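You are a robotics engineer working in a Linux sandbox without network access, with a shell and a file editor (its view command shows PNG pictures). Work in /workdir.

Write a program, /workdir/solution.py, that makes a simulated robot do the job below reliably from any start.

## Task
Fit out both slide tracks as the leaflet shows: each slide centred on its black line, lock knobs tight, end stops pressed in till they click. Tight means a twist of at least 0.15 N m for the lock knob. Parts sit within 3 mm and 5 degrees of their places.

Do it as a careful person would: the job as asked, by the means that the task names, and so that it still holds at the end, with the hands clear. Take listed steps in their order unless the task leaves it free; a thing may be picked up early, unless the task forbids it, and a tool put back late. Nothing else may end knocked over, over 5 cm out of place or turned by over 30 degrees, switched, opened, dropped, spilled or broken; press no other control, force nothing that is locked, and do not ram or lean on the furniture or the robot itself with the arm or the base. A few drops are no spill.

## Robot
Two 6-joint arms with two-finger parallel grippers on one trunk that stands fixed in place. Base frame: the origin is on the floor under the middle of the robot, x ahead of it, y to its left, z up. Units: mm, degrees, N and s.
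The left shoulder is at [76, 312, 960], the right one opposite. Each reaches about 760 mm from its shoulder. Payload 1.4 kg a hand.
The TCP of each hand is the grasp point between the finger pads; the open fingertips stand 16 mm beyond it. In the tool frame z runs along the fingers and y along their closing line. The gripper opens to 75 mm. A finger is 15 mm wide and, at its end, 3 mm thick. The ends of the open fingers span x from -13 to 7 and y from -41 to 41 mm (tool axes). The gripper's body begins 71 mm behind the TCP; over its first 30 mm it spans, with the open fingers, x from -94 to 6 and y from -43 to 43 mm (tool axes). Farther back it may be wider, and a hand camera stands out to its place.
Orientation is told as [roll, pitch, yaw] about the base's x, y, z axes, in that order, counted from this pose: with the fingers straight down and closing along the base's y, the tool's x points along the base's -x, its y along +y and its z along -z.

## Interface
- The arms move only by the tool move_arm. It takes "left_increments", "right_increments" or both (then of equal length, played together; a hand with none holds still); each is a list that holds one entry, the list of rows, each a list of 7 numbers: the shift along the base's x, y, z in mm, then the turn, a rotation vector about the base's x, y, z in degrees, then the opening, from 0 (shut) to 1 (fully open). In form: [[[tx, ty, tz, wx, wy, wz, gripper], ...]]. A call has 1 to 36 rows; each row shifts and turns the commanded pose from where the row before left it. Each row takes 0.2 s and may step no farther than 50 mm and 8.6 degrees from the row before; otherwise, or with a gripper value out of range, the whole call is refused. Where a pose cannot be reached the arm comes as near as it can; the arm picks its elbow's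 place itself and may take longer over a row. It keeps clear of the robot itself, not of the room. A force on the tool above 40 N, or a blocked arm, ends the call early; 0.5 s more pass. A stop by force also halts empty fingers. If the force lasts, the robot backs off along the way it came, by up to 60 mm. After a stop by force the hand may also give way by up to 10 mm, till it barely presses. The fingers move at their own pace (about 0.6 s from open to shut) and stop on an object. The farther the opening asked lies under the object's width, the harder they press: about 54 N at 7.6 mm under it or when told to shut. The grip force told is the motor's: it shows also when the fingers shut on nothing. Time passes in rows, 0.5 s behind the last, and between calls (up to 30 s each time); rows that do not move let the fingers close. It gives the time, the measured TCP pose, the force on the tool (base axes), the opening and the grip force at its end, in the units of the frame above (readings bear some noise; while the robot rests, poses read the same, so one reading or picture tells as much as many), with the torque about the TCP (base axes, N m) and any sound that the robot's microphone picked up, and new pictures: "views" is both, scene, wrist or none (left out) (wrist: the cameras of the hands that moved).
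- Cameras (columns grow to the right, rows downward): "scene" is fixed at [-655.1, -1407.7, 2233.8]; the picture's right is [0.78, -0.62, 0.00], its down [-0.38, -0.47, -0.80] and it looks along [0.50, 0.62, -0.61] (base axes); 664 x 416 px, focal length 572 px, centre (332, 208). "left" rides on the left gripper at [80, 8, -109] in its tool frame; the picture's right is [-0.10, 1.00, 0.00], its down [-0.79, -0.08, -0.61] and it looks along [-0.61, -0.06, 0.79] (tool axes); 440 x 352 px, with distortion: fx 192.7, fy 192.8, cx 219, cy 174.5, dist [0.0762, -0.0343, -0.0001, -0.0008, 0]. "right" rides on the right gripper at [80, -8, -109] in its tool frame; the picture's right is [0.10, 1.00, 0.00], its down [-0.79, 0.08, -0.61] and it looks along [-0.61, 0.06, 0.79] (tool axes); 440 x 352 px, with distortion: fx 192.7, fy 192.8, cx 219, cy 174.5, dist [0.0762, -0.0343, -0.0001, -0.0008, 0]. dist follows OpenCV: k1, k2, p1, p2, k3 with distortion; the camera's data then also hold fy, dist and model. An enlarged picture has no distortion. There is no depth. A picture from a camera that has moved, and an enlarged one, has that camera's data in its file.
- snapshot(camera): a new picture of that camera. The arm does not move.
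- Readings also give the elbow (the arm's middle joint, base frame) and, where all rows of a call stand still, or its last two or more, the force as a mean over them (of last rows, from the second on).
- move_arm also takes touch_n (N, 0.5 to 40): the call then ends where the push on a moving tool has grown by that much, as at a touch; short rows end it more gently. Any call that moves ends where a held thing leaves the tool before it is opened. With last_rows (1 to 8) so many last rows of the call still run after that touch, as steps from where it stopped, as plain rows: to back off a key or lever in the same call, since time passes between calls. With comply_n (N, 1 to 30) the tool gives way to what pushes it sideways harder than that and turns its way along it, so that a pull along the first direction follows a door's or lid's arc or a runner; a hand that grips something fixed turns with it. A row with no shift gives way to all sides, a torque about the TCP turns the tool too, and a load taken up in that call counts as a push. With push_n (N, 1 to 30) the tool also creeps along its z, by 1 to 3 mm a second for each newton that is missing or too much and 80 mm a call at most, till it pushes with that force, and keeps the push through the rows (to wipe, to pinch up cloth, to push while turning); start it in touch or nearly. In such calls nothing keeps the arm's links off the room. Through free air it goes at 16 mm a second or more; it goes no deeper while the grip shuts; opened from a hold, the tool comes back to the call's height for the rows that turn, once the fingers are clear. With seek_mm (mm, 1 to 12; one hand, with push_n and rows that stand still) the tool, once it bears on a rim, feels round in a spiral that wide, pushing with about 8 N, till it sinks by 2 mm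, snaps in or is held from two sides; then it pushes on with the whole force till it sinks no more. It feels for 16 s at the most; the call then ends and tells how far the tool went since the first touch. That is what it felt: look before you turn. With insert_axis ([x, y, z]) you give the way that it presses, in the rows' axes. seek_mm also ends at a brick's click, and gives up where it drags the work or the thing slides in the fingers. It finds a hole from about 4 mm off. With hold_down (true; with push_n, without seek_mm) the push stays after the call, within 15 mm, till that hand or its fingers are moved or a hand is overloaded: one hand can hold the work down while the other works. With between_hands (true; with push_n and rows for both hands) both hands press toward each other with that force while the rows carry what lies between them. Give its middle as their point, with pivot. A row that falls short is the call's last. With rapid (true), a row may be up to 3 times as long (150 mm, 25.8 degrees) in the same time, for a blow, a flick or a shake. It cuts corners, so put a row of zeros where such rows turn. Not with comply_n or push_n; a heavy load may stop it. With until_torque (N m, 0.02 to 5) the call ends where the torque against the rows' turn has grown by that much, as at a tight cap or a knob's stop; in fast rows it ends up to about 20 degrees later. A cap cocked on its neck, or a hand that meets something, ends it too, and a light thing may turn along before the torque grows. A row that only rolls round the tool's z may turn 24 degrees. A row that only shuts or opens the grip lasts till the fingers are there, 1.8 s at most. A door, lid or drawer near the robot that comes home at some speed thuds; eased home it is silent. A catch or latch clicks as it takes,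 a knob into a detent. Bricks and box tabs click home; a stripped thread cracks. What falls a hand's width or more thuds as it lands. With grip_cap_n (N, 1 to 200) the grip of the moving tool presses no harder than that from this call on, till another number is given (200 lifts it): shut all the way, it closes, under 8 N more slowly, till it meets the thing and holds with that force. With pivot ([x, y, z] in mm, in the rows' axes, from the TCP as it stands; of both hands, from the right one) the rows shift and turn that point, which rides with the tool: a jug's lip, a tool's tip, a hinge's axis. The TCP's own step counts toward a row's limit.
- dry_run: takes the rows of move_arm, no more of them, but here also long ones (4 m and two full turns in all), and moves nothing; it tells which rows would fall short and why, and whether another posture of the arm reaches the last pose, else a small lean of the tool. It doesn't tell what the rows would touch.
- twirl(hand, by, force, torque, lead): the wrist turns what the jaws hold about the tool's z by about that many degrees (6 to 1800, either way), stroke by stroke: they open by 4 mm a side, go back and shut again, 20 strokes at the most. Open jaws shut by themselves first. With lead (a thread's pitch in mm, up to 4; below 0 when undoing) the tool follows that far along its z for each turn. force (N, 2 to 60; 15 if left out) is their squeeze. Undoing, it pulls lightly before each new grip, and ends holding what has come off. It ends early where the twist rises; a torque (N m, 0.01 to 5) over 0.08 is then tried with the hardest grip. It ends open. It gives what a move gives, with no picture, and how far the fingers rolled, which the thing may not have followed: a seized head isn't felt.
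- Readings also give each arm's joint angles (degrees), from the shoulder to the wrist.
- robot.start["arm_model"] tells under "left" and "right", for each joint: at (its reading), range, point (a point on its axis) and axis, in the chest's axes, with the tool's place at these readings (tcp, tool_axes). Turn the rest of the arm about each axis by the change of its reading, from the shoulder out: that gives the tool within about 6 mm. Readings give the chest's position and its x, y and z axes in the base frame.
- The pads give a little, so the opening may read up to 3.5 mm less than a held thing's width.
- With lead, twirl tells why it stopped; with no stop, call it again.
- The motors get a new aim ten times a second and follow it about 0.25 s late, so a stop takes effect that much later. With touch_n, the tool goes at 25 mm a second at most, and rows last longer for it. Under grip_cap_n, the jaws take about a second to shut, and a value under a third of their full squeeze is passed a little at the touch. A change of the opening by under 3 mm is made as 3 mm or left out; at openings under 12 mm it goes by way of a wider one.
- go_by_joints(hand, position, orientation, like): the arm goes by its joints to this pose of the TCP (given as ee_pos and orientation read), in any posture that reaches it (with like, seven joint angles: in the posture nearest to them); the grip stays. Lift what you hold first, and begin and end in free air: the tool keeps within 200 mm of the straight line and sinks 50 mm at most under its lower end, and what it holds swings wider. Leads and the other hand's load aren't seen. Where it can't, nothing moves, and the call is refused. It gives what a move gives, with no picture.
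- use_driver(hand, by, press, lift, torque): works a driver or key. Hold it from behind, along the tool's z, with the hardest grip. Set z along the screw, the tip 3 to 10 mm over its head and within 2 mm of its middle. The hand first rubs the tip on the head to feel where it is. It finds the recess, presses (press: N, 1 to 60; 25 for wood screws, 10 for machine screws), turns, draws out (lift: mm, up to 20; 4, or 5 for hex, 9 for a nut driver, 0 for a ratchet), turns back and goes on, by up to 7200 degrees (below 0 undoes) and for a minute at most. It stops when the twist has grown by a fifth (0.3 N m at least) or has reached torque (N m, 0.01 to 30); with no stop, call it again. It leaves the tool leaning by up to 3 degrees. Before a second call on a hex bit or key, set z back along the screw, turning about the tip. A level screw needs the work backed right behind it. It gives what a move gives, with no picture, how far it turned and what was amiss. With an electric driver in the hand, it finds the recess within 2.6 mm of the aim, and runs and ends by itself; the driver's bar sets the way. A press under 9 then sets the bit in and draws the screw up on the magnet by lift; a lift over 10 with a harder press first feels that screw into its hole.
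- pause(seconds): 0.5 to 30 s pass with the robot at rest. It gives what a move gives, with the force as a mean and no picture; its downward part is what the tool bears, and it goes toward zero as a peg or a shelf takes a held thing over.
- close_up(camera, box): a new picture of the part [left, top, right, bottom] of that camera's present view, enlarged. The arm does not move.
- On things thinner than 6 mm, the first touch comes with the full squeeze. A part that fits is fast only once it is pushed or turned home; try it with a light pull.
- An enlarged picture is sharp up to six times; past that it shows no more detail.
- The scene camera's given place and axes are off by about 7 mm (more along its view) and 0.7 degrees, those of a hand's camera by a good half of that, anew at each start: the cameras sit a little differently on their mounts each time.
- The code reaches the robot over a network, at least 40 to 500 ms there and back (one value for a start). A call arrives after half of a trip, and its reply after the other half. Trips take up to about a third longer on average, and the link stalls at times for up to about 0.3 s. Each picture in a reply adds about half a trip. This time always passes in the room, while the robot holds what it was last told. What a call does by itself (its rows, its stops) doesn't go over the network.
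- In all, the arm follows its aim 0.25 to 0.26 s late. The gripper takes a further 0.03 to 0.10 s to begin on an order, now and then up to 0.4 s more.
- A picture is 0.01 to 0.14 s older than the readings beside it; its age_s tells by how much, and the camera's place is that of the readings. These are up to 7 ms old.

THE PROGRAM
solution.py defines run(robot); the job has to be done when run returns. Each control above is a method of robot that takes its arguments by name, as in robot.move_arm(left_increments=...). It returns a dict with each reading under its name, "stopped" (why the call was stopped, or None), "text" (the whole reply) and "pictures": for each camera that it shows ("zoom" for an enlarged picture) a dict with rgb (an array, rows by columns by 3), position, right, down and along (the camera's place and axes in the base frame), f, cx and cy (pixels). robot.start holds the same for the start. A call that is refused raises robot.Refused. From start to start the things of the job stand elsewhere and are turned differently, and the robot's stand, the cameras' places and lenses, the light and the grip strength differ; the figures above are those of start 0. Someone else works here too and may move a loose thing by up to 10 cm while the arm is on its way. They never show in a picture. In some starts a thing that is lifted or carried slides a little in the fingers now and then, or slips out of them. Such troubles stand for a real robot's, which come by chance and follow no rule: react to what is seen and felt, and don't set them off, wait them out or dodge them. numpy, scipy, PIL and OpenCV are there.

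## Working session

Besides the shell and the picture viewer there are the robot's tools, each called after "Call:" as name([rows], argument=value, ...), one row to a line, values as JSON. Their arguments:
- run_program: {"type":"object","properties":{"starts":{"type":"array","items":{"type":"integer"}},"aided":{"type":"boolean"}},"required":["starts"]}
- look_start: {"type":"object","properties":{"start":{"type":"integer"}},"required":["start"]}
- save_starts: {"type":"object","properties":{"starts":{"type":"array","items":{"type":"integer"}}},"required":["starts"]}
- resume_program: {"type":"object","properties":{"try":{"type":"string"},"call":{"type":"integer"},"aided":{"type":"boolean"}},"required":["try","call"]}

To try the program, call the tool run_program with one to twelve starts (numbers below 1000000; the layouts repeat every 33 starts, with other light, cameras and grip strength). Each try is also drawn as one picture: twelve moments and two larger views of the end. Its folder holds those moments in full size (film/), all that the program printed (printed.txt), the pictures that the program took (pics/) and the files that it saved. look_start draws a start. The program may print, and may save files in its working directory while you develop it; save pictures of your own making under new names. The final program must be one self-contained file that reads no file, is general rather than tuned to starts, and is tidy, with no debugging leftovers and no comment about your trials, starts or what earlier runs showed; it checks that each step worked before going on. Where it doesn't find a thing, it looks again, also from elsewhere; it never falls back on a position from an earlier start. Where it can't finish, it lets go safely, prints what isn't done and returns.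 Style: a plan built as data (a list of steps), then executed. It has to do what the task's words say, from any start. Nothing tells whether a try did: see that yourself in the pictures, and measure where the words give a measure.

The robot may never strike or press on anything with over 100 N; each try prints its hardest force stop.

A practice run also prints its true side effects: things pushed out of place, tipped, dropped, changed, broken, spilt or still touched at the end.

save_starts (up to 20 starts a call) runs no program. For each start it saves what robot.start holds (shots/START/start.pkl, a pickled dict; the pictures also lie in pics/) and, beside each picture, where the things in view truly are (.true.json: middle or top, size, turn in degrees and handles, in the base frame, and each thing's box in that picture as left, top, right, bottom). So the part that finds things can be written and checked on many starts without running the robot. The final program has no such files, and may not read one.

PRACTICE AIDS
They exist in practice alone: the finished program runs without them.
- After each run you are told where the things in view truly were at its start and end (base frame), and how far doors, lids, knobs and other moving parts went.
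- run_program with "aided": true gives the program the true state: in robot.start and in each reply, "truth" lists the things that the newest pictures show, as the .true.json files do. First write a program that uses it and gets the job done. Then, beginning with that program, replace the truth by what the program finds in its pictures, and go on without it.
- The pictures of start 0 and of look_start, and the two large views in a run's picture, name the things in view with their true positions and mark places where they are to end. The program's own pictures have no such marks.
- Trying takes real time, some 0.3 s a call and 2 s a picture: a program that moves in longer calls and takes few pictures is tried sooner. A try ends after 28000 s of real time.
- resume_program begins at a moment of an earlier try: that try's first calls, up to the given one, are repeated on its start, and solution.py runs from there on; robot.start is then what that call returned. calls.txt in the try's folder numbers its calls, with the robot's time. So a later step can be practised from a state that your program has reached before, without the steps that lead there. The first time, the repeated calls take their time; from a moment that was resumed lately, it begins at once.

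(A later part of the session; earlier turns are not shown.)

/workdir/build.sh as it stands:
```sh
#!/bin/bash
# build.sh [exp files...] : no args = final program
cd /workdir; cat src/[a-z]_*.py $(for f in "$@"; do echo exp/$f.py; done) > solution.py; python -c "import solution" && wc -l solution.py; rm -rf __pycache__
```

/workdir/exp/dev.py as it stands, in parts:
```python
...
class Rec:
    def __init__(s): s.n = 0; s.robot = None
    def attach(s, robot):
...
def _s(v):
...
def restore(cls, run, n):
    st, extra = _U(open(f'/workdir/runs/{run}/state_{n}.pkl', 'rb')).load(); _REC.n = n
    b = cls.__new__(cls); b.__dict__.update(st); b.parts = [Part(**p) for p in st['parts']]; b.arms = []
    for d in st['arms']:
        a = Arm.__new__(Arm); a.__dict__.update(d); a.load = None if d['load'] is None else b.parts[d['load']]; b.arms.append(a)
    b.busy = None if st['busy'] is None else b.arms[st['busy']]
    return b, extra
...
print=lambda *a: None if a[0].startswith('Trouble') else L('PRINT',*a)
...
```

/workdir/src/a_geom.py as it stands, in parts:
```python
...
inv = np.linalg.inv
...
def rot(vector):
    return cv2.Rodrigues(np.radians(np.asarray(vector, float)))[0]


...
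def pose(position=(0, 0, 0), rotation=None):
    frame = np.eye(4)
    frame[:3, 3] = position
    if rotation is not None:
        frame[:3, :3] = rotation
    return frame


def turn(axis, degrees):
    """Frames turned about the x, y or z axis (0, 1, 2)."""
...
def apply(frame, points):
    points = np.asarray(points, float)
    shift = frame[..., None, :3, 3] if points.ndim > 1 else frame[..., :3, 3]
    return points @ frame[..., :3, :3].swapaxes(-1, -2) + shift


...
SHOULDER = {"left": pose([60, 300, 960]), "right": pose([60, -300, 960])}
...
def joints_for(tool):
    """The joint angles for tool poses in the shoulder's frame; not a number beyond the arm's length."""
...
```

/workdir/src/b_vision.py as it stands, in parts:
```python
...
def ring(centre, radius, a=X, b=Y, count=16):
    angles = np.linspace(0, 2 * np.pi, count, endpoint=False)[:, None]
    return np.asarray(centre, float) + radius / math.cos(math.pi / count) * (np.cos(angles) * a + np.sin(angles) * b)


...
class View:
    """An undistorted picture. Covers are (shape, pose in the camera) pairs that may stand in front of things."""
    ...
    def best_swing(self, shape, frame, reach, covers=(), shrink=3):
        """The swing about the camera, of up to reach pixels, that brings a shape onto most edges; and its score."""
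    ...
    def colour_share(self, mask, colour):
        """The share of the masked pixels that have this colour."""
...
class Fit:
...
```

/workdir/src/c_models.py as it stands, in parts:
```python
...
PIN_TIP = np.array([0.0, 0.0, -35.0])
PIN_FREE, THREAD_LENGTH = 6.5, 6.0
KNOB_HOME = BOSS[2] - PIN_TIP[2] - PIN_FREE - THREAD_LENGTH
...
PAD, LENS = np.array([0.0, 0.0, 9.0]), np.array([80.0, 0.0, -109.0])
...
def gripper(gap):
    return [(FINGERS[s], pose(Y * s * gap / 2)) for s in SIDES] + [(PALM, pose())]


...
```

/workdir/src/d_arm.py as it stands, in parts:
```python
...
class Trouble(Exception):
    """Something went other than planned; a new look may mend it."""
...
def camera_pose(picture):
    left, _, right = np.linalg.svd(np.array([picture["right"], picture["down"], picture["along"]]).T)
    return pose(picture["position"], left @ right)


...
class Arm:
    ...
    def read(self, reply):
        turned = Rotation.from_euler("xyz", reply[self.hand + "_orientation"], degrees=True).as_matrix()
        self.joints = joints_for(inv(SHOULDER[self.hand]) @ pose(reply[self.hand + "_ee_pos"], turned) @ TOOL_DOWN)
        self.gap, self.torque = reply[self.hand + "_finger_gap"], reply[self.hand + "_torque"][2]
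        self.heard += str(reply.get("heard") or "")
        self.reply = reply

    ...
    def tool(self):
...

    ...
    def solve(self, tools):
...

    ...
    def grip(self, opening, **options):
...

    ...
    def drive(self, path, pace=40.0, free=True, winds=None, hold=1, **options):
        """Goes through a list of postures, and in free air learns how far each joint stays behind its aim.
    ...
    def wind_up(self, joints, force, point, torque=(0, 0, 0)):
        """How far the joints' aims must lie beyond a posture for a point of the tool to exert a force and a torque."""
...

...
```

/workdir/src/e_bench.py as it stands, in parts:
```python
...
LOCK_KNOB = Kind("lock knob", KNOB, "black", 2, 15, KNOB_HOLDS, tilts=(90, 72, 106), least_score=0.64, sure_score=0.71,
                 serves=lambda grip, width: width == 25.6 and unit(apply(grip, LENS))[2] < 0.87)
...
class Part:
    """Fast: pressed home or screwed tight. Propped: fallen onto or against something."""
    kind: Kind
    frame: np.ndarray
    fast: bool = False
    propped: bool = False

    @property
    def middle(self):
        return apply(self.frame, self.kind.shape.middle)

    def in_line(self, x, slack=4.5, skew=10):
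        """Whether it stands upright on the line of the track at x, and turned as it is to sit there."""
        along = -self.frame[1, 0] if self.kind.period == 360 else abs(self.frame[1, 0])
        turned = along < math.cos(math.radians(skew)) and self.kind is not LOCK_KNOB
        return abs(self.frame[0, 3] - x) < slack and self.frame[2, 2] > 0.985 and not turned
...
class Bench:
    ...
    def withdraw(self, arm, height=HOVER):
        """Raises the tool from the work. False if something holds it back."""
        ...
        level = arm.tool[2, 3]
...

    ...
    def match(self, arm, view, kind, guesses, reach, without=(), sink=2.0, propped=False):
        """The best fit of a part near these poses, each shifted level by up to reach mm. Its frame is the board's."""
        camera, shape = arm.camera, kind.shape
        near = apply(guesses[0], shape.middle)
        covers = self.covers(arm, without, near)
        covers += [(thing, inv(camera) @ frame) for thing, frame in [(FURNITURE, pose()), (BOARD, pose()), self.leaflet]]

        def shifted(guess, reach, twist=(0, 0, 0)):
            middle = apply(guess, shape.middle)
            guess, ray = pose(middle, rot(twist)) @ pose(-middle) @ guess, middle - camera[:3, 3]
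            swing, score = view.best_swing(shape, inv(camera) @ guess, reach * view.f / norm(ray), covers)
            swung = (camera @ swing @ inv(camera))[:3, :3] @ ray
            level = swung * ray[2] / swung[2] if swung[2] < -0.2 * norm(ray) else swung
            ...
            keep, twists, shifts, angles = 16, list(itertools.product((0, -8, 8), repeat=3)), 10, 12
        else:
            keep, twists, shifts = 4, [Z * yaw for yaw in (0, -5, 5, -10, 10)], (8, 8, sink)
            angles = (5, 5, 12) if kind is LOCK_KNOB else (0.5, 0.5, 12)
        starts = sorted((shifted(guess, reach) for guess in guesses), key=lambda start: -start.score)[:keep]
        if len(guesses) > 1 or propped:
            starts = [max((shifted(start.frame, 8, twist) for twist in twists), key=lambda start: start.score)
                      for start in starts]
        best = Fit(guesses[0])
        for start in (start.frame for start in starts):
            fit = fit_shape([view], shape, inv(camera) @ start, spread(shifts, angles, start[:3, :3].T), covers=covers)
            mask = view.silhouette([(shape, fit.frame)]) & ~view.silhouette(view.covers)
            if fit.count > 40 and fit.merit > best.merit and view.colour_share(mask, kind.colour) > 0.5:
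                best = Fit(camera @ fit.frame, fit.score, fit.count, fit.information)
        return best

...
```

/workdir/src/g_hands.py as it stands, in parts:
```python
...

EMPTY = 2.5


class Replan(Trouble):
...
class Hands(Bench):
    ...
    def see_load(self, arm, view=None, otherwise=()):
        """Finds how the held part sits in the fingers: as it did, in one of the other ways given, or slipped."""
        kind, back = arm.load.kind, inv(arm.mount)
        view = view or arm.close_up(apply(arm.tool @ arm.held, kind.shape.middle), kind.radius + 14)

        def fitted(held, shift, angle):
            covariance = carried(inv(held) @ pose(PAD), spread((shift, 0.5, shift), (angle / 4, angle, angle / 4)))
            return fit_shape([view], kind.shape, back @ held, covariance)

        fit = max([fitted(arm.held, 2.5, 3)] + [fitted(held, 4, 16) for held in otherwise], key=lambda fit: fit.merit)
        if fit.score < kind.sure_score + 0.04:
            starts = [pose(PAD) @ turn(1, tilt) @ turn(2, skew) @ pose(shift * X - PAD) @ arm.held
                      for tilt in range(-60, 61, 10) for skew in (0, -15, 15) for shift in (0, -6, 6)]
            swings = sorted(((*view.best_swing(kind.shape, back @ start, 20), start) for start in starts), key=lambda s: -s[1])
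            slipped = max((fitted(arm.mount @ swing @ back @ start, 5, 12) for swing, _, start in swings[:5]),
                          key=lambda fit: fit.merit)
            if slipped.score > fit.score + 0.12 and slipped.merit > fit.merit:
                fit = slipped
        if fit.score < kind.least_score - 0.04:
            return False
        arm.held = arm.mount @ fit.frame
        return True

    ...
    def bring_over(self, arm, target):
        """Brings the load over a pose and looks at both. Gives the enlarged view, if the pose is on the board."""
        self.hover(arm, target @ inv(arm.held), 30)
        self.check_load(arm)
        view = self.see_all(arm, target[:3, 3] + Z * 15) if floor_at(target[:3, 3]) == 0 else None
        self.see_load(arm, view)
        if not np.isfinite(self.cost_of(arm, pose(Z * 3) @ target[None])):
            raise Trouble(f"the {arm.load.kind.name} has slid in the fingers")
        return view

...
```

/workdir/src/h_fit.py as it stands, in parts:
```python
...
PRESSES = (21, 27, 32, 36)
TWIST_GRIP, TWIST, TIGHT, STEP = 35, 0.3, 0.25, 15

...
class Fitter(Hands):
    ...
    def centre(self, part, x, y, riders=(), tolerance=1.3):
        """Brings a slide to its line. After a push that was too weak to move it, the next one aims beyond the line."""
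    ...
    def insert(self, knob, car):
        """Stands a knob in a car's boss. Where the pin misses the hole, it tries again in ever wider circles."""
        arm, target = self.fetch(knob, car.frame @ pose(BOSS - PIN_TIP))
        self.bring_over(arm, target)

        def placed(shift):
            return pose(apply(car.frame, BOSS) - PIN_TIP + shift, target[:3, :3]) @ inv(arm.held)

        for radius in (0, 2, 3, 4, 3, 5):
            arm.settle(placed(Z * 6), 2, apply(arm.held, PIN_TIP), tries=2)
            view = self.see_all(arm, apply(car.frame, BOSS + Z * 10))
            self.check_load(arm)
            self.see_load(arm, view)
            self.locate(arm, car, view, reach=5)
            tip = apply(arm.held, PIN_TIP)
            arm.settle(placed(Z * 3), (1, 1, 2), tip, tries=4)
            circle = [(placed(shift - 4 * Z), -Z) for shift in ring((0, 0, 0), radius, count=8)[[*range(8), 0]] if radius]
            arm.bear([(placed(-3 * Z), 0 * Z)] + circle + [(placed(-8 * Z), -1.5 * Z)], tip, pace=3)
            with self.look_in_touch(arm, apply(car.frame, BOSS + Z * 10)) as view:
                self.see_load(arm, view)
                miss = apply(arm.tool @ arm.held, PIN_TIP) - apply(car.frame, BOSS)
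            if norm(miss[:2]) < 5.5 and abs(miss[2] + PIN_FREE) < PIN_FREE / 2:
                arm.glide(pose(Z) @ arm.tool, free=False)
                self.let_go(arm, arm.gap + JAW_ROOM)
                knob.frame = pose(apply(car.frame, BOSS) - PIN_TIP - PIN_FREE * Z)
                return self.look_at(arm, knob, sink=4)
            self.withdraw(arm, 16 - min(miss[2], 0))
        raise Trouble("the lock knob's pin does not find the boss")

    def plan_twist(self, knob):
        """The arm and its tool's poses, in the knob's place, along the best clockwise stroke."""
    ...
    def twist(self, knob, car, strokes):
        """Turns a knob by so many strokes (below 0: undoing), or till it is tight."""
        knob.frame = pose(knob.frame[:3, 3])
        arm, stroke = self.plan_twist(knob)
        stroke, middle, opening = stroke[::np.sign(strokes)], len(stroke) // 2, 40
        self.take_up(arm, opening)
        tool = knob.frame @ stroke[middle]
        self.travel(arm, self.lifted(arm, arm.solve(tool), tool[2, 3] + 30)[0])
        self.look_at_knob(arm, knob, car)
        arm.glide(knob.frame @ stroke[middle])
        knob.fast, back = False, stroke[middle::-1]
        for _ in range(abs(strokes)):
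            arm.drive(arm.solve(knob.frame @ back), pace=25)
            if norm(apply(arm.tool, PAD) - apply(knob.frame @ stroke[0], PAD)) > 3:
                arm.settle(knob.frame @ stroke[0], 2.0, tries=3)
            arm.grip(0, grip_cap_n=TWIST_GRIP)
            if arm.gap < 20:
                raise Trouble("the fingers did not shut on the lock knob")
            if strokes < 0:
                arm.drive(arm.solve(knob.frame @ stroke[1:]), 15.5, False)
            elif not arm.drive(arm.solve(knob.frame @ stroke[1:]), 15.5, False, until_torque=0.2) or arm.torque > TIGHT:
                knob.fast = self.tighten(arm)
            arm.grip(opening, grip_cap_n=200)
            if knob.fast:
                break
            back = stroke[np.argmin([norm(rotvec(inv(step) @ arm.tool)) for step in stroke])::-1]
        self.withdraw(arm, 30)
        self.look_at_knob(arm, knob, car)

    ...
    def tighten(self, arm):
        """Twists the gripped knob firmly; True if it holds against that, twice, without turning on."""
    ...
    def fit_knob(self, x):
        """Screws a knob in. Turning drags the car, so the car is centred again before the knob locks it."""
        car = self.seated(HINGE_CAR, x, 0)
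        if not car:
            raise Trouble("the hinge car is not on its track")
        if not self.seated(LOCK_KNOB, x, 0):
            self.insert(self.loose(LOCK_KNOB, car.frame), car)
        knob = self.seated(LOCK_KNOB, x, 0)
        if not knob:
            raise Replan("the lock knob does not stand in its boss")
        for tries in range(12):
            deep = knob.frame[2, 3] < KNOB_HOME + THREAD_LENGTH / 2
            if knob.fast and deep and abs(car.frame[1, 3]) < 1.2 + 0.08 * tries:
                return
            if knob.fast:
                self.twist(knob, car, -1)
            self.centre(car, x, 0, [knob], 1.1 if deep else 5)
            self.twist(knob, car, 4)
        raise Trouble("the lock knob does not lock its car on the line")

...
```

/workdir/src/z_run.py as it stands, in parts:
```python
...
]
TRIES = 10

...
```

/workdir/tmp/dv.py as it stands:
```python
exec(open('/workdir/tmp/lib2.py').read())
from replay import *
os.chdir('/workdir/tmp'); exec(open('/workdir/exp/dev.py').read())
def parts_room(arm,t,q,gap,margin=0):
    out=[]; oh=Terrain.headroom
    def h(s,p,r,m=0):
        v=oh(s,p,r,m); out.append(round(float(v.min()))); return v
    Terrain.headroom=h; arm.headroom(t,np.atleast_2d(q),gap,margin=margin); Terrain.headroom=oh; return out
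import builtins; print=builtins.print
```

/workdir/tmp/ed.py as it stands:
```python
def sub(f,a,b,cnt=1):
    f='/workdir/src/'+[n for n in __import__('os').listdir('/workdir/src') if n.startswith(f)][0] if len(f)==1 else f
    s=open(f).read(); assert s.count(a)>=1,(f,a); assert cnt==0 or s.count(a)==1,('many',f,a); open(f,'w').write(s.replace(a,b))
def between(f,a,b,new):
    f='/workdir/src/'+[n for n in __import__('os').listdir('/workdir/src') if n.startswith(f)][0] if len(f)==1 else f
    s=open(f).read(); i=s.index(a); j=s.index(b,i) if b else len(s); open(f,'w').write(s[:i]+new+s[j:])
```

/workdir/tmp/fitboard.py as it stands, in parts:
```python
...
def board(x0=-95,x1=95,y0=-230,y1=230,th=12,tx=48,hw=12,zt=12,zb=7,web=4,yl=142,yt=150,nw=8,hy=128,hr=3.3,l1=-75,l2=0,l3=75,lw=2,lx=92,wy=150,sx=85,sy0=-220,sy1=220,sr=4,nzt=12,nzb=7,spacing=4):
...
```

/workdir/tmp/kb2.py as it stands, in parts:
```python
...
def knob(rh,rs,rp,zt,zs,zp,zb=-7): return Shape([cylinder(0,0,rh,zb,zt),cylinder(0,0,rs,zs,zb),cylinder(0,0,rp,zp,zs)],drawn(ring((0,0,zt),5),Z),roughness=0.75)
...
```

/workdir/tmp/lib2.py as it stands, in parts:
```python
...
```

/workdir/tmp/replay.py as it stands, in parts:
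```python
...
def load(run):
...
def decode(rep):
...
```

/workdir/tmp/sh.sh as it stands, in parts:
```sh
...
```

```bash
cd /workdir; python tmp/replay.py 038_start78 3 0.7 968 971 974; cp tmp/p.png tmp/p1.png; python tmp/replay.py 038_start66 3 0.7 752 753 758; python -c "
import cv2,numpy as np
cv2.imwrite('/workdir/tmp/p.png',np.vstack([cv2.imread('/workdir/tmp/p1.png'),cv2.imread('/workdir/tmp/p.png')]))"; awk '$1>=740 && $1<=758' runs/038_start66/dev.txt | grep -E "note|match" | cut -c1-170
```

```text
 753   note right Fit(0.92,302,[ 20.5 -76.8  90.9][-73.  -65.6 -56.1]) False -> None mend at tool [ 0.26 -0.48 -0.34 -0.   -0.01 -0.02]
 753    match -> Fit(0.00,0,[48.   0.9 -0.5][  0.   0. -89.]) hinge car
 753    match -> Fit(0.00,0,[ 48. -36.   0.][  0.   0. -90.]) hinge car
 755   note right Fit(0.93,320,[ 20.4 -77.1  90.7][-73.  -65.6 -56.1]) False -> None mend at tool [ 0.25 -0.57 -0.33  0.01 -0.   -0.04]
 755    match -> Fit(0.00,0,[48.   0.9 -0.5][  0.   0. -89.]) hinge car
 755    match -> Fit(0.00,0,[ 48. -36.   0.][  0.   0. -90.]) hinge car
 758   note right Fit(0.92,294,[  26.4 -110.5   94.3][-72.5 -66.1 -56.1]) False -> None mend at tool [-0.69  0.31 -0.22 -0.02 -0.03  0.06]
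 758    match -> Fit(0.00,0,[48.   0.9 -0.5][  0.   0. -89.]) hinge car
 758    match -> Fit(0.00,0,[ 48. -36.   0.][  0.   0. -90.]) hinge car
```

View /workdir/tmp/p.png

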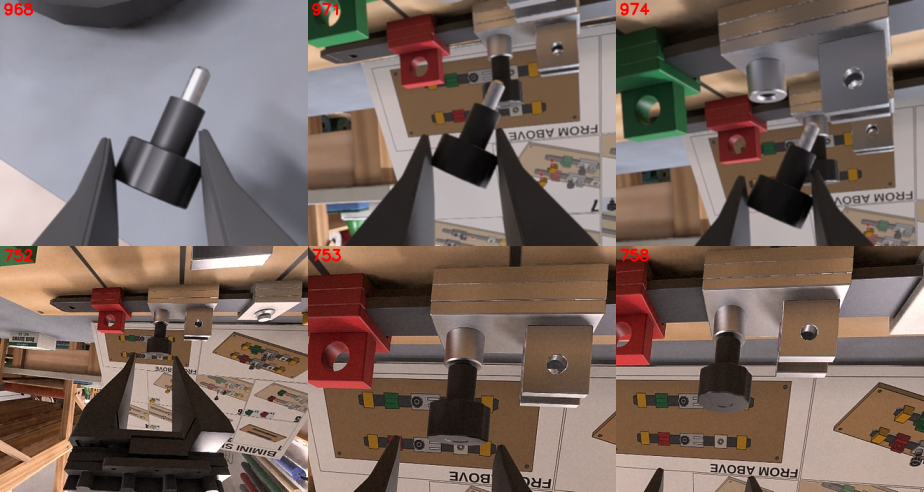

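```bash
cd /workdir; cat > tmp/e1.py <<'EOF'
exec(open('/workdir/tmp/ed.py').read())
sub('e','''        """The best fit of a part near these poses, each shifted level by up to reach mm. Its frame is the board's."""''',
'''        """The best fit of a part near these poses, each shifted level by up to reach mm. Its frame is the board's.

        A part that is expected at one pose need show little of its colour, as it may glint or mirror the board.
        """''')
sub('e','''        best = Fit(guesses[0])
''','''        best, least_share = Fit(guesses[0]), 0.5 if len(guesses) > 1 else 0.12
''')
sub('e','''view.colour_share(mask, kind.colour) > 0.5:''','''view.colour_share(mask, kind.colour) > least_share:''')
sub('g','''            starts = [pose(PAD) @ turn(1, tilt) @ turn(2, skew) @ pose(shift * X - PAD) @ arm.held
                      for tilt in range(-60, 61, 10) for skew in (0, -15, 15) for shift in (0, -6, 6)]
            swings = sorted(((*view.best_swing(kind.shape, back @ start, 20), start) for start in starts), key=lambda s: -s[1])
            slipped = max((fitted(arm.mount @ swing @ back @ start, 5, 12) for swing, _, start in swings[:5]),
                          key=lambda fit: fit.merit)
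''','''            starts = [pose(PAD) @ turn(1, tilt) @ pose(rotation=rot(cock)) @ pose(shift * X - PAD) @ arm.held
                      for tilt in range(-60, 61, 10) for cock in COCKS for shift in (0, -6, 6)]
            swings = [(*view.best_swing(kind.shape, back @ start, 32), start) for start in starts]
            slipped = max((fitted(arm.mount @ swing @ back @ start, 5, 16)
                           for swing, _, start in sorted(swings, key=lambda item: -item[1])[:6]), key=lambda fit: fit.merit)
''')
sub('g','''EMPTY = 2.5
''','''EMPTY = 2.5
COCKS = [0 * X, *ring((0, 0, 0), 10, X, Z, count=4), *ring((0, 0, 0), 25, X, Z, count=8)]
''')
sub('h','''                self.see_load(arm, view)
                miss = ''','''                seen = self.see_load(arm, view)
                miss = ''')
sub('h','''            self.withdraw(arm, 16 - min(miss[2], 0))
''','''            self.withdraw(arm, 16 - min(miss[2], 0))
            if not seen:
                break
''')
sub('z','TRIES = 10','TRIES = 12')
EOF
python tmp/e1.py; cat > tmp/t.py <<'EOF'
exec(open('/workdir/tmp/dv.py').read())
def view_of(arm,calls,n):
    r=decode(calls[n][3]); p=r['pictures']['zoom']
    for m in range(n,0,-1):
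        if arm.hand+'_finger_gap' in calls[m][3]: arm.gap=calls[m][3][arm.hand+'_finger_gap']; break
    arm.joints = joints_for(inv(SHOULDER[arm.hand]) @ camera_pose(p) @ inv(arm.told_mount))
    return View(p, [(shape, inv(arm.mount) @ frame) for shape, frame in gripper(arm.gap)])
if __name__=='__main__':
    b,_=restore(Fitter,'038_start78',956); calls=load('038_start78'); arm=b.arms[1]
    arm.load=Part(LOCK_KNOB,pose())
    for n in (968,971,974,981):
        arm.held=pose([-3.7,0,12],rot([0,-127.5,0])); v=view_of(arm,calls,n); t=time.time()
        print(n,b.see_load(arm,v),_s(arm.held),_s(arm.tool@arm.held),round(time.time()-t,1))
    print(open('dev.txt').read()[-1500:])
EOF
python tmp/t.py 2>&1 | cut -c1-200 | head -12
```

```text
Traceback (most recent call last):
  File "/workdir/tmp/t.py", line 13, in <module>
    print(n,b.see_load(arm,v),_s(arm.held),_s(arm.tool@arm.held),round(time.time()-t,1))
            ~~~~~~~~~~^^^^^^^
  File "<string>", line 53, in w
  File "<string>", line 67, in <lambda>
  File "<string>", line 83, in _truth
  File "<string>", line 19, in __getattr__
AttributeError: 'NoneType' object has no attribute 'truth'
```

```bash
cd /workdir; W=150 bash tmp/sh.sh 038_start71 696 730 "identify.*-> *$|survey" | grep -v "^ *[0-9]* identify" | head -44;  W=170 bash tmp/sh.sh 038_start67 1212 1222 "identify.*-> *$|survey" | head -14
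```

```text
 696 grip 0 35 -> True gap 23.8 force 32.6 at[51.3 -27.7 62.5]
 697 dr r dp[0.8 -0.5 -1] at[43.2 -12.8 62.4] F[-2.6, -2.3, -0.9] gap24.8
 697 tighten right { 
 698 dr r dp[0.5 -0.5 -0.2] at[43.9 -13.1 62.2] F[-2.3, -2.3, 0.9] gap24.6
 699 dr r dp[0.5 -1.6 0] at[43.9 -14.2 62.4] F[-2.9, -2.5, 0.3] gap24.6
 699 } -> False 
 700 grip 40 200 -> True gap 39.7 force 0.2 at[44.9 -13.5 61.8]
 701 dr r dp[0.1 -1.8 -2.2] at[45 -15.2 89.6] F[-0.9, -0.4, -1.5] gap39.7
 703 loc right True <hinge car [47.8 0.4 0][0 0 -91.2]> last 0.80/407 TRUTH d[-0.2 0.4 0.1] yaw -91.0 tilt 0
 703 loc right True <lock knob [46.8 -17.9 55][0 0 0]> last 0.80/96 TRUTH d[-1.2 1.1 0.9] yaw 142.0 tilt 0
 703 twist <lock knob [48 -18.2 55][0 0 0]> <hinge car [47.8 0.4 0][0 0 -91.2]> 4 { 
 703 plan_twist <lock knob [48 -18.2 55][0 0 0]> -> (right,arr(11, 4, 4)) lean 30
 704 dr r dp[0.5 -0.7 -1.2] at[41.6 -22.9 91] F[0.4, 0.8, 1.4] gap39.7
 706 loc right True <hinge car [48.2 0.2 -0.4][0 0 -91.1]> last 0.80/428 TRUTH d[0.2 0.2 -0.2] yaw -91.0 tilt 0
 706 loc right True <lock knob [46.7 -19.5 54.8][0 0 0]> last 0.88/96 TRUTH d[-1.3 -0.5 0.8] yaw 142.0 tilt 0
 707 dr r dp[0.1 1.1 -0.3] at[41.2 -21.3 61.8] F[0.9, 0.1, 1.2] gap39.7
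 708 dr r dp[1.3 -2.1 -0.7] at[51.4 -28.2 61.5] F[-3.5, 0.0, 0.1] gap39.7
 709 grip 0 35 -> True gap 24.8 force 33.0 at[51.7 -27.9 61.6]
 710 >> {'stopped': 'stopped in row 23 (right hand): the held thing left the tool; the commanded pose is now the measured one'}
 711 drive -> False r dp[-22.8 -9.7 -2.9] at[19.6 -22.5 59.2] F[0.3, 0.0, -0.3] gap0.0
 711 tighten right { 
 712 dr r dp[-0.1 -1.2 0] at[19.5 -23.5 59.3] F[-0.4, -0.5, 0.8] gap0.0
 712 } -> False 
 713 grip 40 200 -> True gap 40.0 force 0.0 at[19.1 -23.8 59.2]
 714 dr r dp[0.7 -0.6 0.9] at[50.8 -26.7 63] F[-4.8, -0.3, -0.5] gap40.0
 715 grip 0 35 -> True gap 24.8 force 33.6 at[51.2 -26.7 63.1]
 716 >> {'stopped': 'stopped in row 23 (right hand): the held thing left the tool; the commanded pose is now the measured one'}
 717 drive -> False r dp[-22.9 -8.3 -1.5] at[19.4 -21.1 60.6] F[-1.2, 0.0, 0.2] gap0.0
 717 tighten right { 
 718 dr r dp[0.3 -1.5 0.5] at[19.7 -22.4 61.1] F[-3.2, -0.5, -0.3] gap0.0
 718 } -> False 
 719 grip 40 200 -> True gap 40.0 force 0.0 at[20.1 -22.5 61.4]
 720 dr r dp[1.7 -0.6 0.3] at[51.8 -26.7 62.4] F[-0.9, 0.8, -0.1] gap40.0
 721 grip 0 35 -> True gap 24.8 force 33.6 at[52 -26.5 63.2]
 722 >> {'stopped': 'stopped in row 18 (right hand): the held thing left the tool; the commanded pose is now the measured one'}
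 723 drive -> False r dp[-15.3 -14.4 -0.7] at[27 -27.1 61.5] F[0.2, 0.0, -0.3] gap0.0
 723 tighten right { 
 724 dr r dp[1 -1.8 -0.5] at[27.9 -28.8 60.9] F[3.0, -0.1, -0.2] gap0.0
 724 } -> False 
 725 grip 40 200 -> True gap 40.0 force 0.0 at[27.6 -28.6 61.2]
 726 dr r dp[0.4 -1 0.8] at[50.5 -27.1 62.9] F[-3.7, 0.0, 0.0] gap40.0
 727 grip 0 35 -> True gap 0.0 force 23.9 at[53.1 -28.7 63.3]
 727 TROUBLE Trouble('the fingers did not shut on the lock knob') 
 727 recover False { 
1212 dr r dp[2.5 -4.1 -0.7] at[-50.8 -16.3 63.9] F[-4.3, -6.1, -0.2] gap23.4
1213 grip 40 200 -> True gap 40.4 force 0.0 at[-50.3 -13.7 64.4]
1214 dr r dp[2.7 1.2 -0.6] at[-45.3 -23.8 63.9] F[-5.3, -1.1, -0.2] gap40.4
1215 grip 0 35 -> True gap 23.4 force 30.6 at[-47.3 -24 64]
1216 dr r dp[3.4 -5.8 -1] at[-49.9 -18.1 63.5] F[-5.9, -6.6, -0.5] gap23.4
1216 tighten right { 
1217 dr r dp[0.8 -1.1 0] at[-48.9 -19.1 63.4] F[-7.4, -6.3, -0.7] gap23.5
1218 dr r dp[0.5 -0.5 0.6] at[-49.1 -18.4 64] F[-3.5, -5.3, -3.0] gap23.6
1218 } -> True 
1219 >> {'right hand out of reach, approached as far as the arm can': "row 1 (row 1: the arm can't take that pose from this posture; short
1220 grip 40 200 -> False gap 39.6 force 0.1 at[-49.4 -19.4 65]
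1221 dr r dp[0.8 -0.8 -1.5] at[-48.5 -20.2 93.5] F[0.0, 0.2, -1.4] gap39.6
```

```bash
cd /workdir; sed -i 's/s.n = 0; s.robot = None/s.n = 0; s.robot = None; s.truth = None/' exp/dev.py; python tmp/t.py 2>&1 | cut -c1-200 | head -4; python - <<'EOF'
import re,glob
for d in sorted(glob.glob('/workdir/runs/038_start*')):
    o=[];prev=None;cur=None
    for l in open(d+'/dev.txt'):
        m=re.search(r'drive -> (\w+).* T(-?[\d.]+)$',l.strip())
        if 'tighten' in l and '{' in l: cur=[prev]
        elif m:
            v=('' if m.group(1)=='True' else '!')+m.group(2)
            if cur is not None: cur.append(v)
            prev=v
        elif cur is not None and '} ->' in l:
            o.append(l.split()[0]+':'+'/'.join(cur)+('+' if 'True' in l else '-')); cur=None
    print(d[-2:],' '.join(o))
EOF
```

```text
968 True [-3.9  0.2  8.2][  11.6 -127.3   32.5] [150.8 437.9  47. ][-72.7  65.1  80.9] 0.5
971 True [-5.6 -0.2 11. ][   9.4 -127.7   34.6] [-46.1 -18.9  97.5][26.9 -7.  -9.3] 0.6
974 True [-4.8  0.1  9.8][   7.6 -127.9   35.1] [-49.1 -16.8  73.9][26.9 -7.3 -8.2] 0.5
981 True [-5.2 -0.  10.4][   8.5 -128.1   34.5] [-51.4 -13.1  51. ][27.9 -6.4 -9.4] 0.5
52 739:0.48/0.57/0.59+ 794:0.33/0.37/0.58+ 971:!0.02/0.56/0.7+ 1001:!0.02/0.3/0.32+
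66 877:!-0.03/0.34/0.36+ 1077:0.37/0.28/0.33+ 1105:0.46/0.47/0.39+
67 740:!0.0/0.1- 978:0.36/0.57/0.76+ 1046:0.37/0.53/0.61+ 1218:0.3/0.41/0.63+ 1272:0.33/0.58/0.72+
68 735:!-0.06/0.39/0.46+ 924:!-0.01/0.05- 940:0.66/0.58/0.6+ 987:0.74/0.74/0.78+
69 674:0.55/0.62/0.62+ 857:0.26/0.44/0.54+
70 752:0.46/0.39/0.24- 759:!0.01/0.57/0.7+ 917:!0.01/0.49/0.56+ 942:!-0.02/0.68/0.54+
71 699:0.31/0.26/0.19- 712:!0.02/0.01- 718:!0.03/0.04- 724:!0.02/0.04- 739:0.3/0.25/0.21- 746:!0.02/0.5/0.58+ 798:!-0.03/0.27/0.28+ 826:!0.0/0.03- 832:!0.02/0.05- 838:!-0.01/0.0- 879:0.26/0.24- 884:0.34/0.21- 891:!-0.01/0.56/0.59+ 915:0.29/0.42/0.45+ 1067:!0.01/0.32/0.32+ 1091:0.32/0.34/0.5+
76 698:!-0.02/0.68/0.81+ 788:0.76/0.69/0.71+ 900:0.47/0.56/0.58+ 1006:0.3/0.41/0.59+ 1093:0.26/0.47/0.64+ 1273:0.3/0.35/0.44+ 1300:0.35/0.33/!0.02- 1308:!-0.02/0.65/0.66+ 1337:0.66/0.64/0.56+ 1365:!0.01/0.3/0.3+ 1419:!0.0/0.53/0.6+
78 838:0.65/0.65/0.68+ 952:!-0.02/0.69/0.75+ 1248:!0.0/0.58/0.8+ 1301:0.48/0.56/0.26+ 1349:0.73/0.76/0.73+
79 667:0.3/0.3/0.32+ 726:0.29/0.46/0.59+ 900:!0.02/0.05- 907:!-0.03/0.51/0.61+ 931:!0.06/0.07- 937:!-0.01/0.07- 944:!0.01/0.47/0.54+ 971:0.3/0.24- 980:0.3/0.27/0.2- 990:!0.0/0.29/0.27+ 1036:!0.0/0.03- 1042:!0.0/0.03- 1049:!0.03/0.48/0.52+ 1101:!-0.04/0.52/0.57+ 1126:0.27/0.46/0.49+ 1187:0.65/0.48/0.19- 1193:0.29/0.28/0.25+
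80 638:0.29/0.17- 645:!0.01/0.63/0.6+ 837:!-0.01/0.3/0.37+ 862:!0.02/0.29/0.31+ 886:0.34/0.47/0.56+
81 707:0.49/0.44/0.44+ 856:!-0.03/0.55/0.56+ 884:!-0.02/0.28/0.34+ 935:!0.01/0.69/0.75+
```

```bash
cd /workdir; grep -n -A14 "def tighten" old/src_035/h_fit.py; python - <<'EOF'
import re,glob
for d in sorted(glob.glob('/workdir/runs/035_start*'))[:7]:
    o=[];prev=None;cur=None
    for l in open(d+'/dev.txt'):
        m=re.search(r'drive -> (\w+).* T(-?[\d.]+)$',l.strip())
        if 'tighten' in l and '{' in l: cur=[prev]
        elif m:
            v=('' if m.group(1)=='True' else '!')+m.group(2)
            if cur is not None: cur.append(v)
            prev=v
        elif cur is not None and '} ->' in l:
            o.append('/'.join(cur)+('+' if 'True' in l else '-')); cur=None
    print(d[-2:],' '.join(o))
EOF
```

```text
351:    def tighten(self, arm):
352-        """Twists the gripped knob firmly; True if it holds against that, twice, without turning on."""
353-        for _ in range(2):
354-            before, joints = arm.tool, arm.joints
355-            goal = arm.solve(pose(apply(before, PAD)) @ turn(2, -3) @ pose(-apply(before, PAD)) @ before)
356-            arm.drive([goal], 15, False, [arm.wind_up(joints, 0 * Z, PAD, -TWIST * Z)], hold=3)
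357-            if arm.gap < 20 or arm.torque < TIGHT:
358-                return False
359-        return True
360-
361-    def fit_knob(self, x):
362-        """Screws a knob in. Turning drags the car, so the car is centred again before the knob locks it."""
363-        car = self.seated(HINGE_CAR, x, 0)
364-        if not car:
365-            raise Trouble("the hinge car is not on its track")
--
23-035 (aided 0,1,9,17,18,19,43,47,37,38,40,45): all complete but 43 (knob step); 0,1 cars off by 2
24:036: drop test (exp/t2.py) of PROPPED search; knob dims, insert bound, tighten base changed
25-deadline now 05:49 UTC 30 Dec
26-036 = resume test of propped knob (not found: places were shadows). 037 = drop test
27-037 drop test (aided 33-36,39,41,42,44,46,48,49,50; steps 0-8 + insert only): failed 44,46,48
t0 !0.01/0.42/0.69+ 0.31/0.28/0.59+
t1 0.4/0.21- !-0.03/0.55/0.49+ 0.31/0.32/0.18- !0.01/0.01- 0.26/0.33/0.26+
17 !-0.01/0.29/0.35+ !0.01/0.67/0.78+ 0.28/0.43/0.49+
18 0.5/0.45/0.24- !0.01/0.05- 0.26/0.25/0.16- 0.39/0.41/0.22- !0.04/0.04- 0.4/0.42/0.27+ !0.02/0.57/0.69+
19 !-0.02/0.24- !-0.01/0.46/0.58+ !-0.02/0.32/0.32+
37 0.6/0.58/0.56+ 0.48/0.44/0.31+ !0.02/0.28/0.31+
38 !-0.02/0.32/0.31+ !0.02/0.23- !-0.02/0.18- !-0.03/0.39/0.35+
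```

```bash
cd /workdir; cat > tmp/e1.py <<'EOF'
exec(open('/workdir/tmp/ed.py').read())
between('h','    def tighten(self, arm):','    def fit_knob','''    def tighten(self, arm):
        """Twists the gripped knob firmly; True if it holds against that. Where the fingers slide, they grip harder."""
        for _ in range(3):
            pad = pose(apply(arm.tool, PAD))
            goal = arm.solve(pad @ turn(2, -3) @ inv(pad) @ arm.tool)
            arm.drive([goal], 15, False, [arm.wind_up(arm.joints, 0 * Z, PAD, -TIGHT * Z)], hold=3)
            if arm.gap < 20 or arm.torque < RUNS_FREE:
                return False
            if arm.torque > FIRM:
                return True
            arm.grip(0, grip_cap_n=200)
        return arm.torque > TIGHT

''')
sub('h','TWIST_GRIP, TWIST, TIGHT, STEP = 35, 0.3, 0.25, 15','TWIST_GRIP, STEP = 35, 15\nRUNS_FREE, TIGHT, FIRM = 0.14, 0.26, 0.36')
sub('h','''            arm.grip(opening, grip_cap_n=200)
            if knob.fast:
                break
''','''            slid_off = arm.gap < 20
            arm.grip(opening, grip_cap_n=200)
            if knob.fast or slid_off:
                break
''')
EOF
python tmp/e1.py; python - <<'EOF'
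import re,glob
for d in sorted(glob.glob('/workdir/runs/038_start*')):
    o=[];step=-1;seq=[]
    for l in open(d+'/dev.txt'):
        if ' STEP ' in l:
            step+=1
            if seq: o.append(' '.join(seq)); seq=[]
        if step in (9,10):
            m=re.search(r'locate .*-> True <hinge car \[ *(\S+) +(\S+) .*TRUTH d\[ *(\S+) +(\S+) ',l)
            if m: last=f'{float(m.group(2)):.1f}({float(m.group(2))-float(m.group(4)):.0f})'
            if 'tighten' in l and '{' in l: t=True
            if re.match(r' *\d+   twist',l) or re.match(r' *\d+  twist',l): 
                k=l.split('{')[0].split()[-1]; seq.append(last+(' U' if k=='-1' else ' t'))
            if re.match(r' *\d+ +push',l): seq.append(last+' p')
            if m: fin=last
        if ' STEP ' in l and step in (10,11): o[-1]=' '.join(o[-1].split()[-22:])+' '+fin
    print(d[-2:],'\n   '.join(o))
EOF
```

```text
52 -0.2(1) t -1.8(-2) t -0.2(0) t 0.7(1) t -1.8(-2) U -3.4(-3) p 0.3(1) t -0.1(0)
   0.1(0) t 0.6(1) t -1.2(-1) t -2.9(-3) t -5.0(-4) p -0.5(0) t -3.9(-4) U -2.6(-2) t -0.8(-1)
66 3.1(3) t 4.6(4) t 4.7(5) t 5.5(6) p 0.6(0) t 0.9(0) t 0.9(0) t 2.0(2) p 1.8(2) p -1.4(-2) p 0.2(0) t 0.4(0)
   -0.8(-1) t -2.2(-1) t -2.9(-3) p 0.3(0) t -0.8(-1) t -0.3(0) t -1.9(-1) U -0.2(0) t 0.5(0)
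67 -4.8(-6) t -9.3(-10) p 0.7(1) t -2.8(-3) p 0.4(0) t -6.0(-6) p 0.2(0) t -3.6(-4) U -4.9(-5) p 1.8(2) p 0.2(0) t -1.3(-2)
   1.3(1) t -0.5(-1) t -3.1(-4) t -9.4(-10) p 0.8(1) t -2.6(-3) U -3.1(-3) p 0.9(1) t -1.3(-2)
68 0.4(0) t 1.8(2) t 0.1(1) t -2.6(-2) p 0.5(0) t -0.9(0) t 0.1(0)
   -0.5(0) t 2.2(2) t 4.7(5) t 5.7(6) p 0.2(0) t -3.7(-3) U -3.6(-3) p -0.3(0) t -0.2(0)
69 0.9(0) t 2.7(2) t 1.4(1) t 2.2(1) p -0.1(0) t 0.3(-1) t -1.4(-2)
   -1.0(0) t 1.7(2) t 2.2(2) t 3.1(3) p -0.5(-1) t -0.7(-1)
70 -1.0(-1) t 1.6(1) t 1.2(1) t 2.6(2) p 0.5(0) t 2.9(2) p -0.5(-1) t -0.5(0)
   0.0(0) t -0.5(-1) t 0.3(0) t 0.5(0) t -0.7(-1) U -2.0(-2) t -1.6(-2)
71 0.2(0) t 0.2(0) t 16.0(16) U 16.6(16) p -0.4(0) t -1.4(-2) U -1.5(-1) t 10.6(10) p 0.4(0) t -1.4(-1) U -0.5(0) t -0.8(-1)
   0.9(0) t 2.7(3) t 1.0(1) t 0.3(0) t 0.4(0) U 0.9(1) t 1.4(1)
76 3.4(3) p 2.7(3) p 1.5(1) p 1.4(1) t 2.1(3) U 3.1(3) p 2.9(3) p 2.7(3) p 2.5(2) p 1.9(2) p 1.0(1) t 1.0(2)
   1.6(2) t 1.6(2) t 0.4(0) U -1.1(-1) t -2.9(-3) U -3.3(-3) t -3.0(-3) U -2.6(-3) t -2.5(-3) U -3.1(-3) p -0.1(0) t -0.9(-1)
78 -4.3(-5) p -0.2(0) t -6.9(-7) U -6.0(-7) t -6.0(-7) p 0.9(1) t 1.2(1) t 1.2(1) p -0.3(0) t 0.1(0) t 0.1(0) t -0.9(-1)
   6.8(6) p -0.6(-1) t -3.9(-4) t -5.3(-5) p 0.3(0) t -3.0(-4) U -3.7(-4) p -0.1(0) t -2.5(-3) U -2.7(-3) p -0.4(0) t 0.3(0)
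79 -0.2(0) t -0.6(-1) t -1.3(-1) t -1.1(0) t -1.9(-2) U -1.4(-2) p 0.1(0) t -0.4(-1)
   -4.7(-4) U -6.3(-6) p -0.3(0) t -5.4(-5) U -6.8(-7) p 0.5(1) t 0.2(0) U 1.9(2) t 2.9(3) U 3.3(4) p 0.0(0) t 0.9(1)
80 0.4(0) t 1.4(1) t 0.3(1) t 0.1(1) t 1.0(1)
   -0.4(0) t -1.0(-1) t -0.1(0) t 0.7(1) t 2.8(3) U 1.1(1) t 0.8(0) U -0.5(0) t -0.6(0)
81 0.7(0) t 0.3(0) t 0.3(0) t 0.3(0) t -1.1(-1) p -0.2(0) t 0.0(0)
   -0.9(0) t -0.1(1) t 1.3(1) t 2.8(3) t 4.1(4) U 3.8(4) t 3.4(3) U 2.9(3) p -0.2(0) t -1.0(0)
```

```bash
cd /workdir; python - <<'EOF'
import re,glob,numpy as np
for d in sorted(glob.glob('/workdir/runs/038_start*')):
    step=-1;z={9:[],10:[]};inside=False
    for l in open(d+'/dev.txt'):
        if ' STEP ' in l: step+=1; inside=False
        if ' twist ' in l: inside=True
        if step in (9,10) and inside:
            m=re.search(r'locate .*-> True <lock knob .*TRUTH d\[ *(\S+) +(\S+) +(\S+?) *\]',l)
            if m: z[step].append(float(m.group(3)))
    print(d[-2:],*[f'{np.mean(v):.1f}±{np.std(v):.1f} max{np.max(v):.1f} |' for v in z.values()])
EOF
```

```text
52 1.3±1.2 max2.9 | 2.8±0.8 max3.7 |
66 0.7±0.4 max1.8 | 0.4±0.7 max1.9 |
67 0.3±0.4 max0.8 | 0.7±0.6 max2.3 |
68 0.5±0.8 max2.3 | 2.2±0.5 max2.9 |
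69 0.4±0.7 max2.0 | 1.6±1.0 max2.6 |
70 0.5±0.4 max1.4 | 1.8±1.0 max3.7 |
71 1.4±0.9 max3.1 | 2.9±0.7 max4.0 |
76 0.7±0.4 max1.2 | 2.7±0.8 max4.6 |
78 1.4±0.9 max3.4 | 1.2±0.9 max3.1 |
79 1.1±1.0 max3.6 | 1.7±1.1 max3.9 |
80 0.8±0.6 max1.7 | 2.6±0.7 max4.0 |
81 0.4±0.3 max0.9 | 1.2±0.9 max3.6 |
```

```bash
cd /workdir; cat > tmp/e1.py <<'EOF'
exec(open('/workdir/tmp/ed.py').read())
sub('e','''    """Fast: pressed home or screwed tight. Propped: fallen onto or against something."""''',
'''    """Fast: pressed home or screwed tight. Propped: fallen onto or against something. Turns: how far screwed in."""''')
sub('e','''    propped: bool = False
''','''    propped: bool = False
    turns: float = 0.0
''')
sub('h','''            if knob.fast or slid_off:
                break
''','''            if knob.fast or slid_off:
                break
            knob.turns += np.sign(strokes) * STEP * (len(stroke) - 1) / 360
''')
between('h','''        for tries in range(12):
            deep''','''        raise Trouble("the lock knob does not lock''','''        tolerance = 1.2
        for _ in range(14):
            deep = knob.turns > 0.6 * THREAD_TURNS or knob.frame[2, 3] < KNOB_HOME + THREAD_LENGTH / 2
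            if knob.fast and deep and abs(car.frame[1, 3]) < tolerance:
                return
            if knob.fast:
                self.twist(knob, car, -1)
                tolerance += 0.12
            self.centre(car, x, 0, [knob], 1.1 if deep else 5)
            self.twist(knob, car, 4)
''')
sub('c','PIN_FREE, THREAD_LENGTH = 6.5, 6.0','PIN_FREE, THREAD_LENGTH, THREAD_TURNS = 6.5, 6.0, 6')
EOF
python tmp/e1.py; ./build.sh dev t2; cp -r src old/src_039
```

```text
2338 solution.py
```

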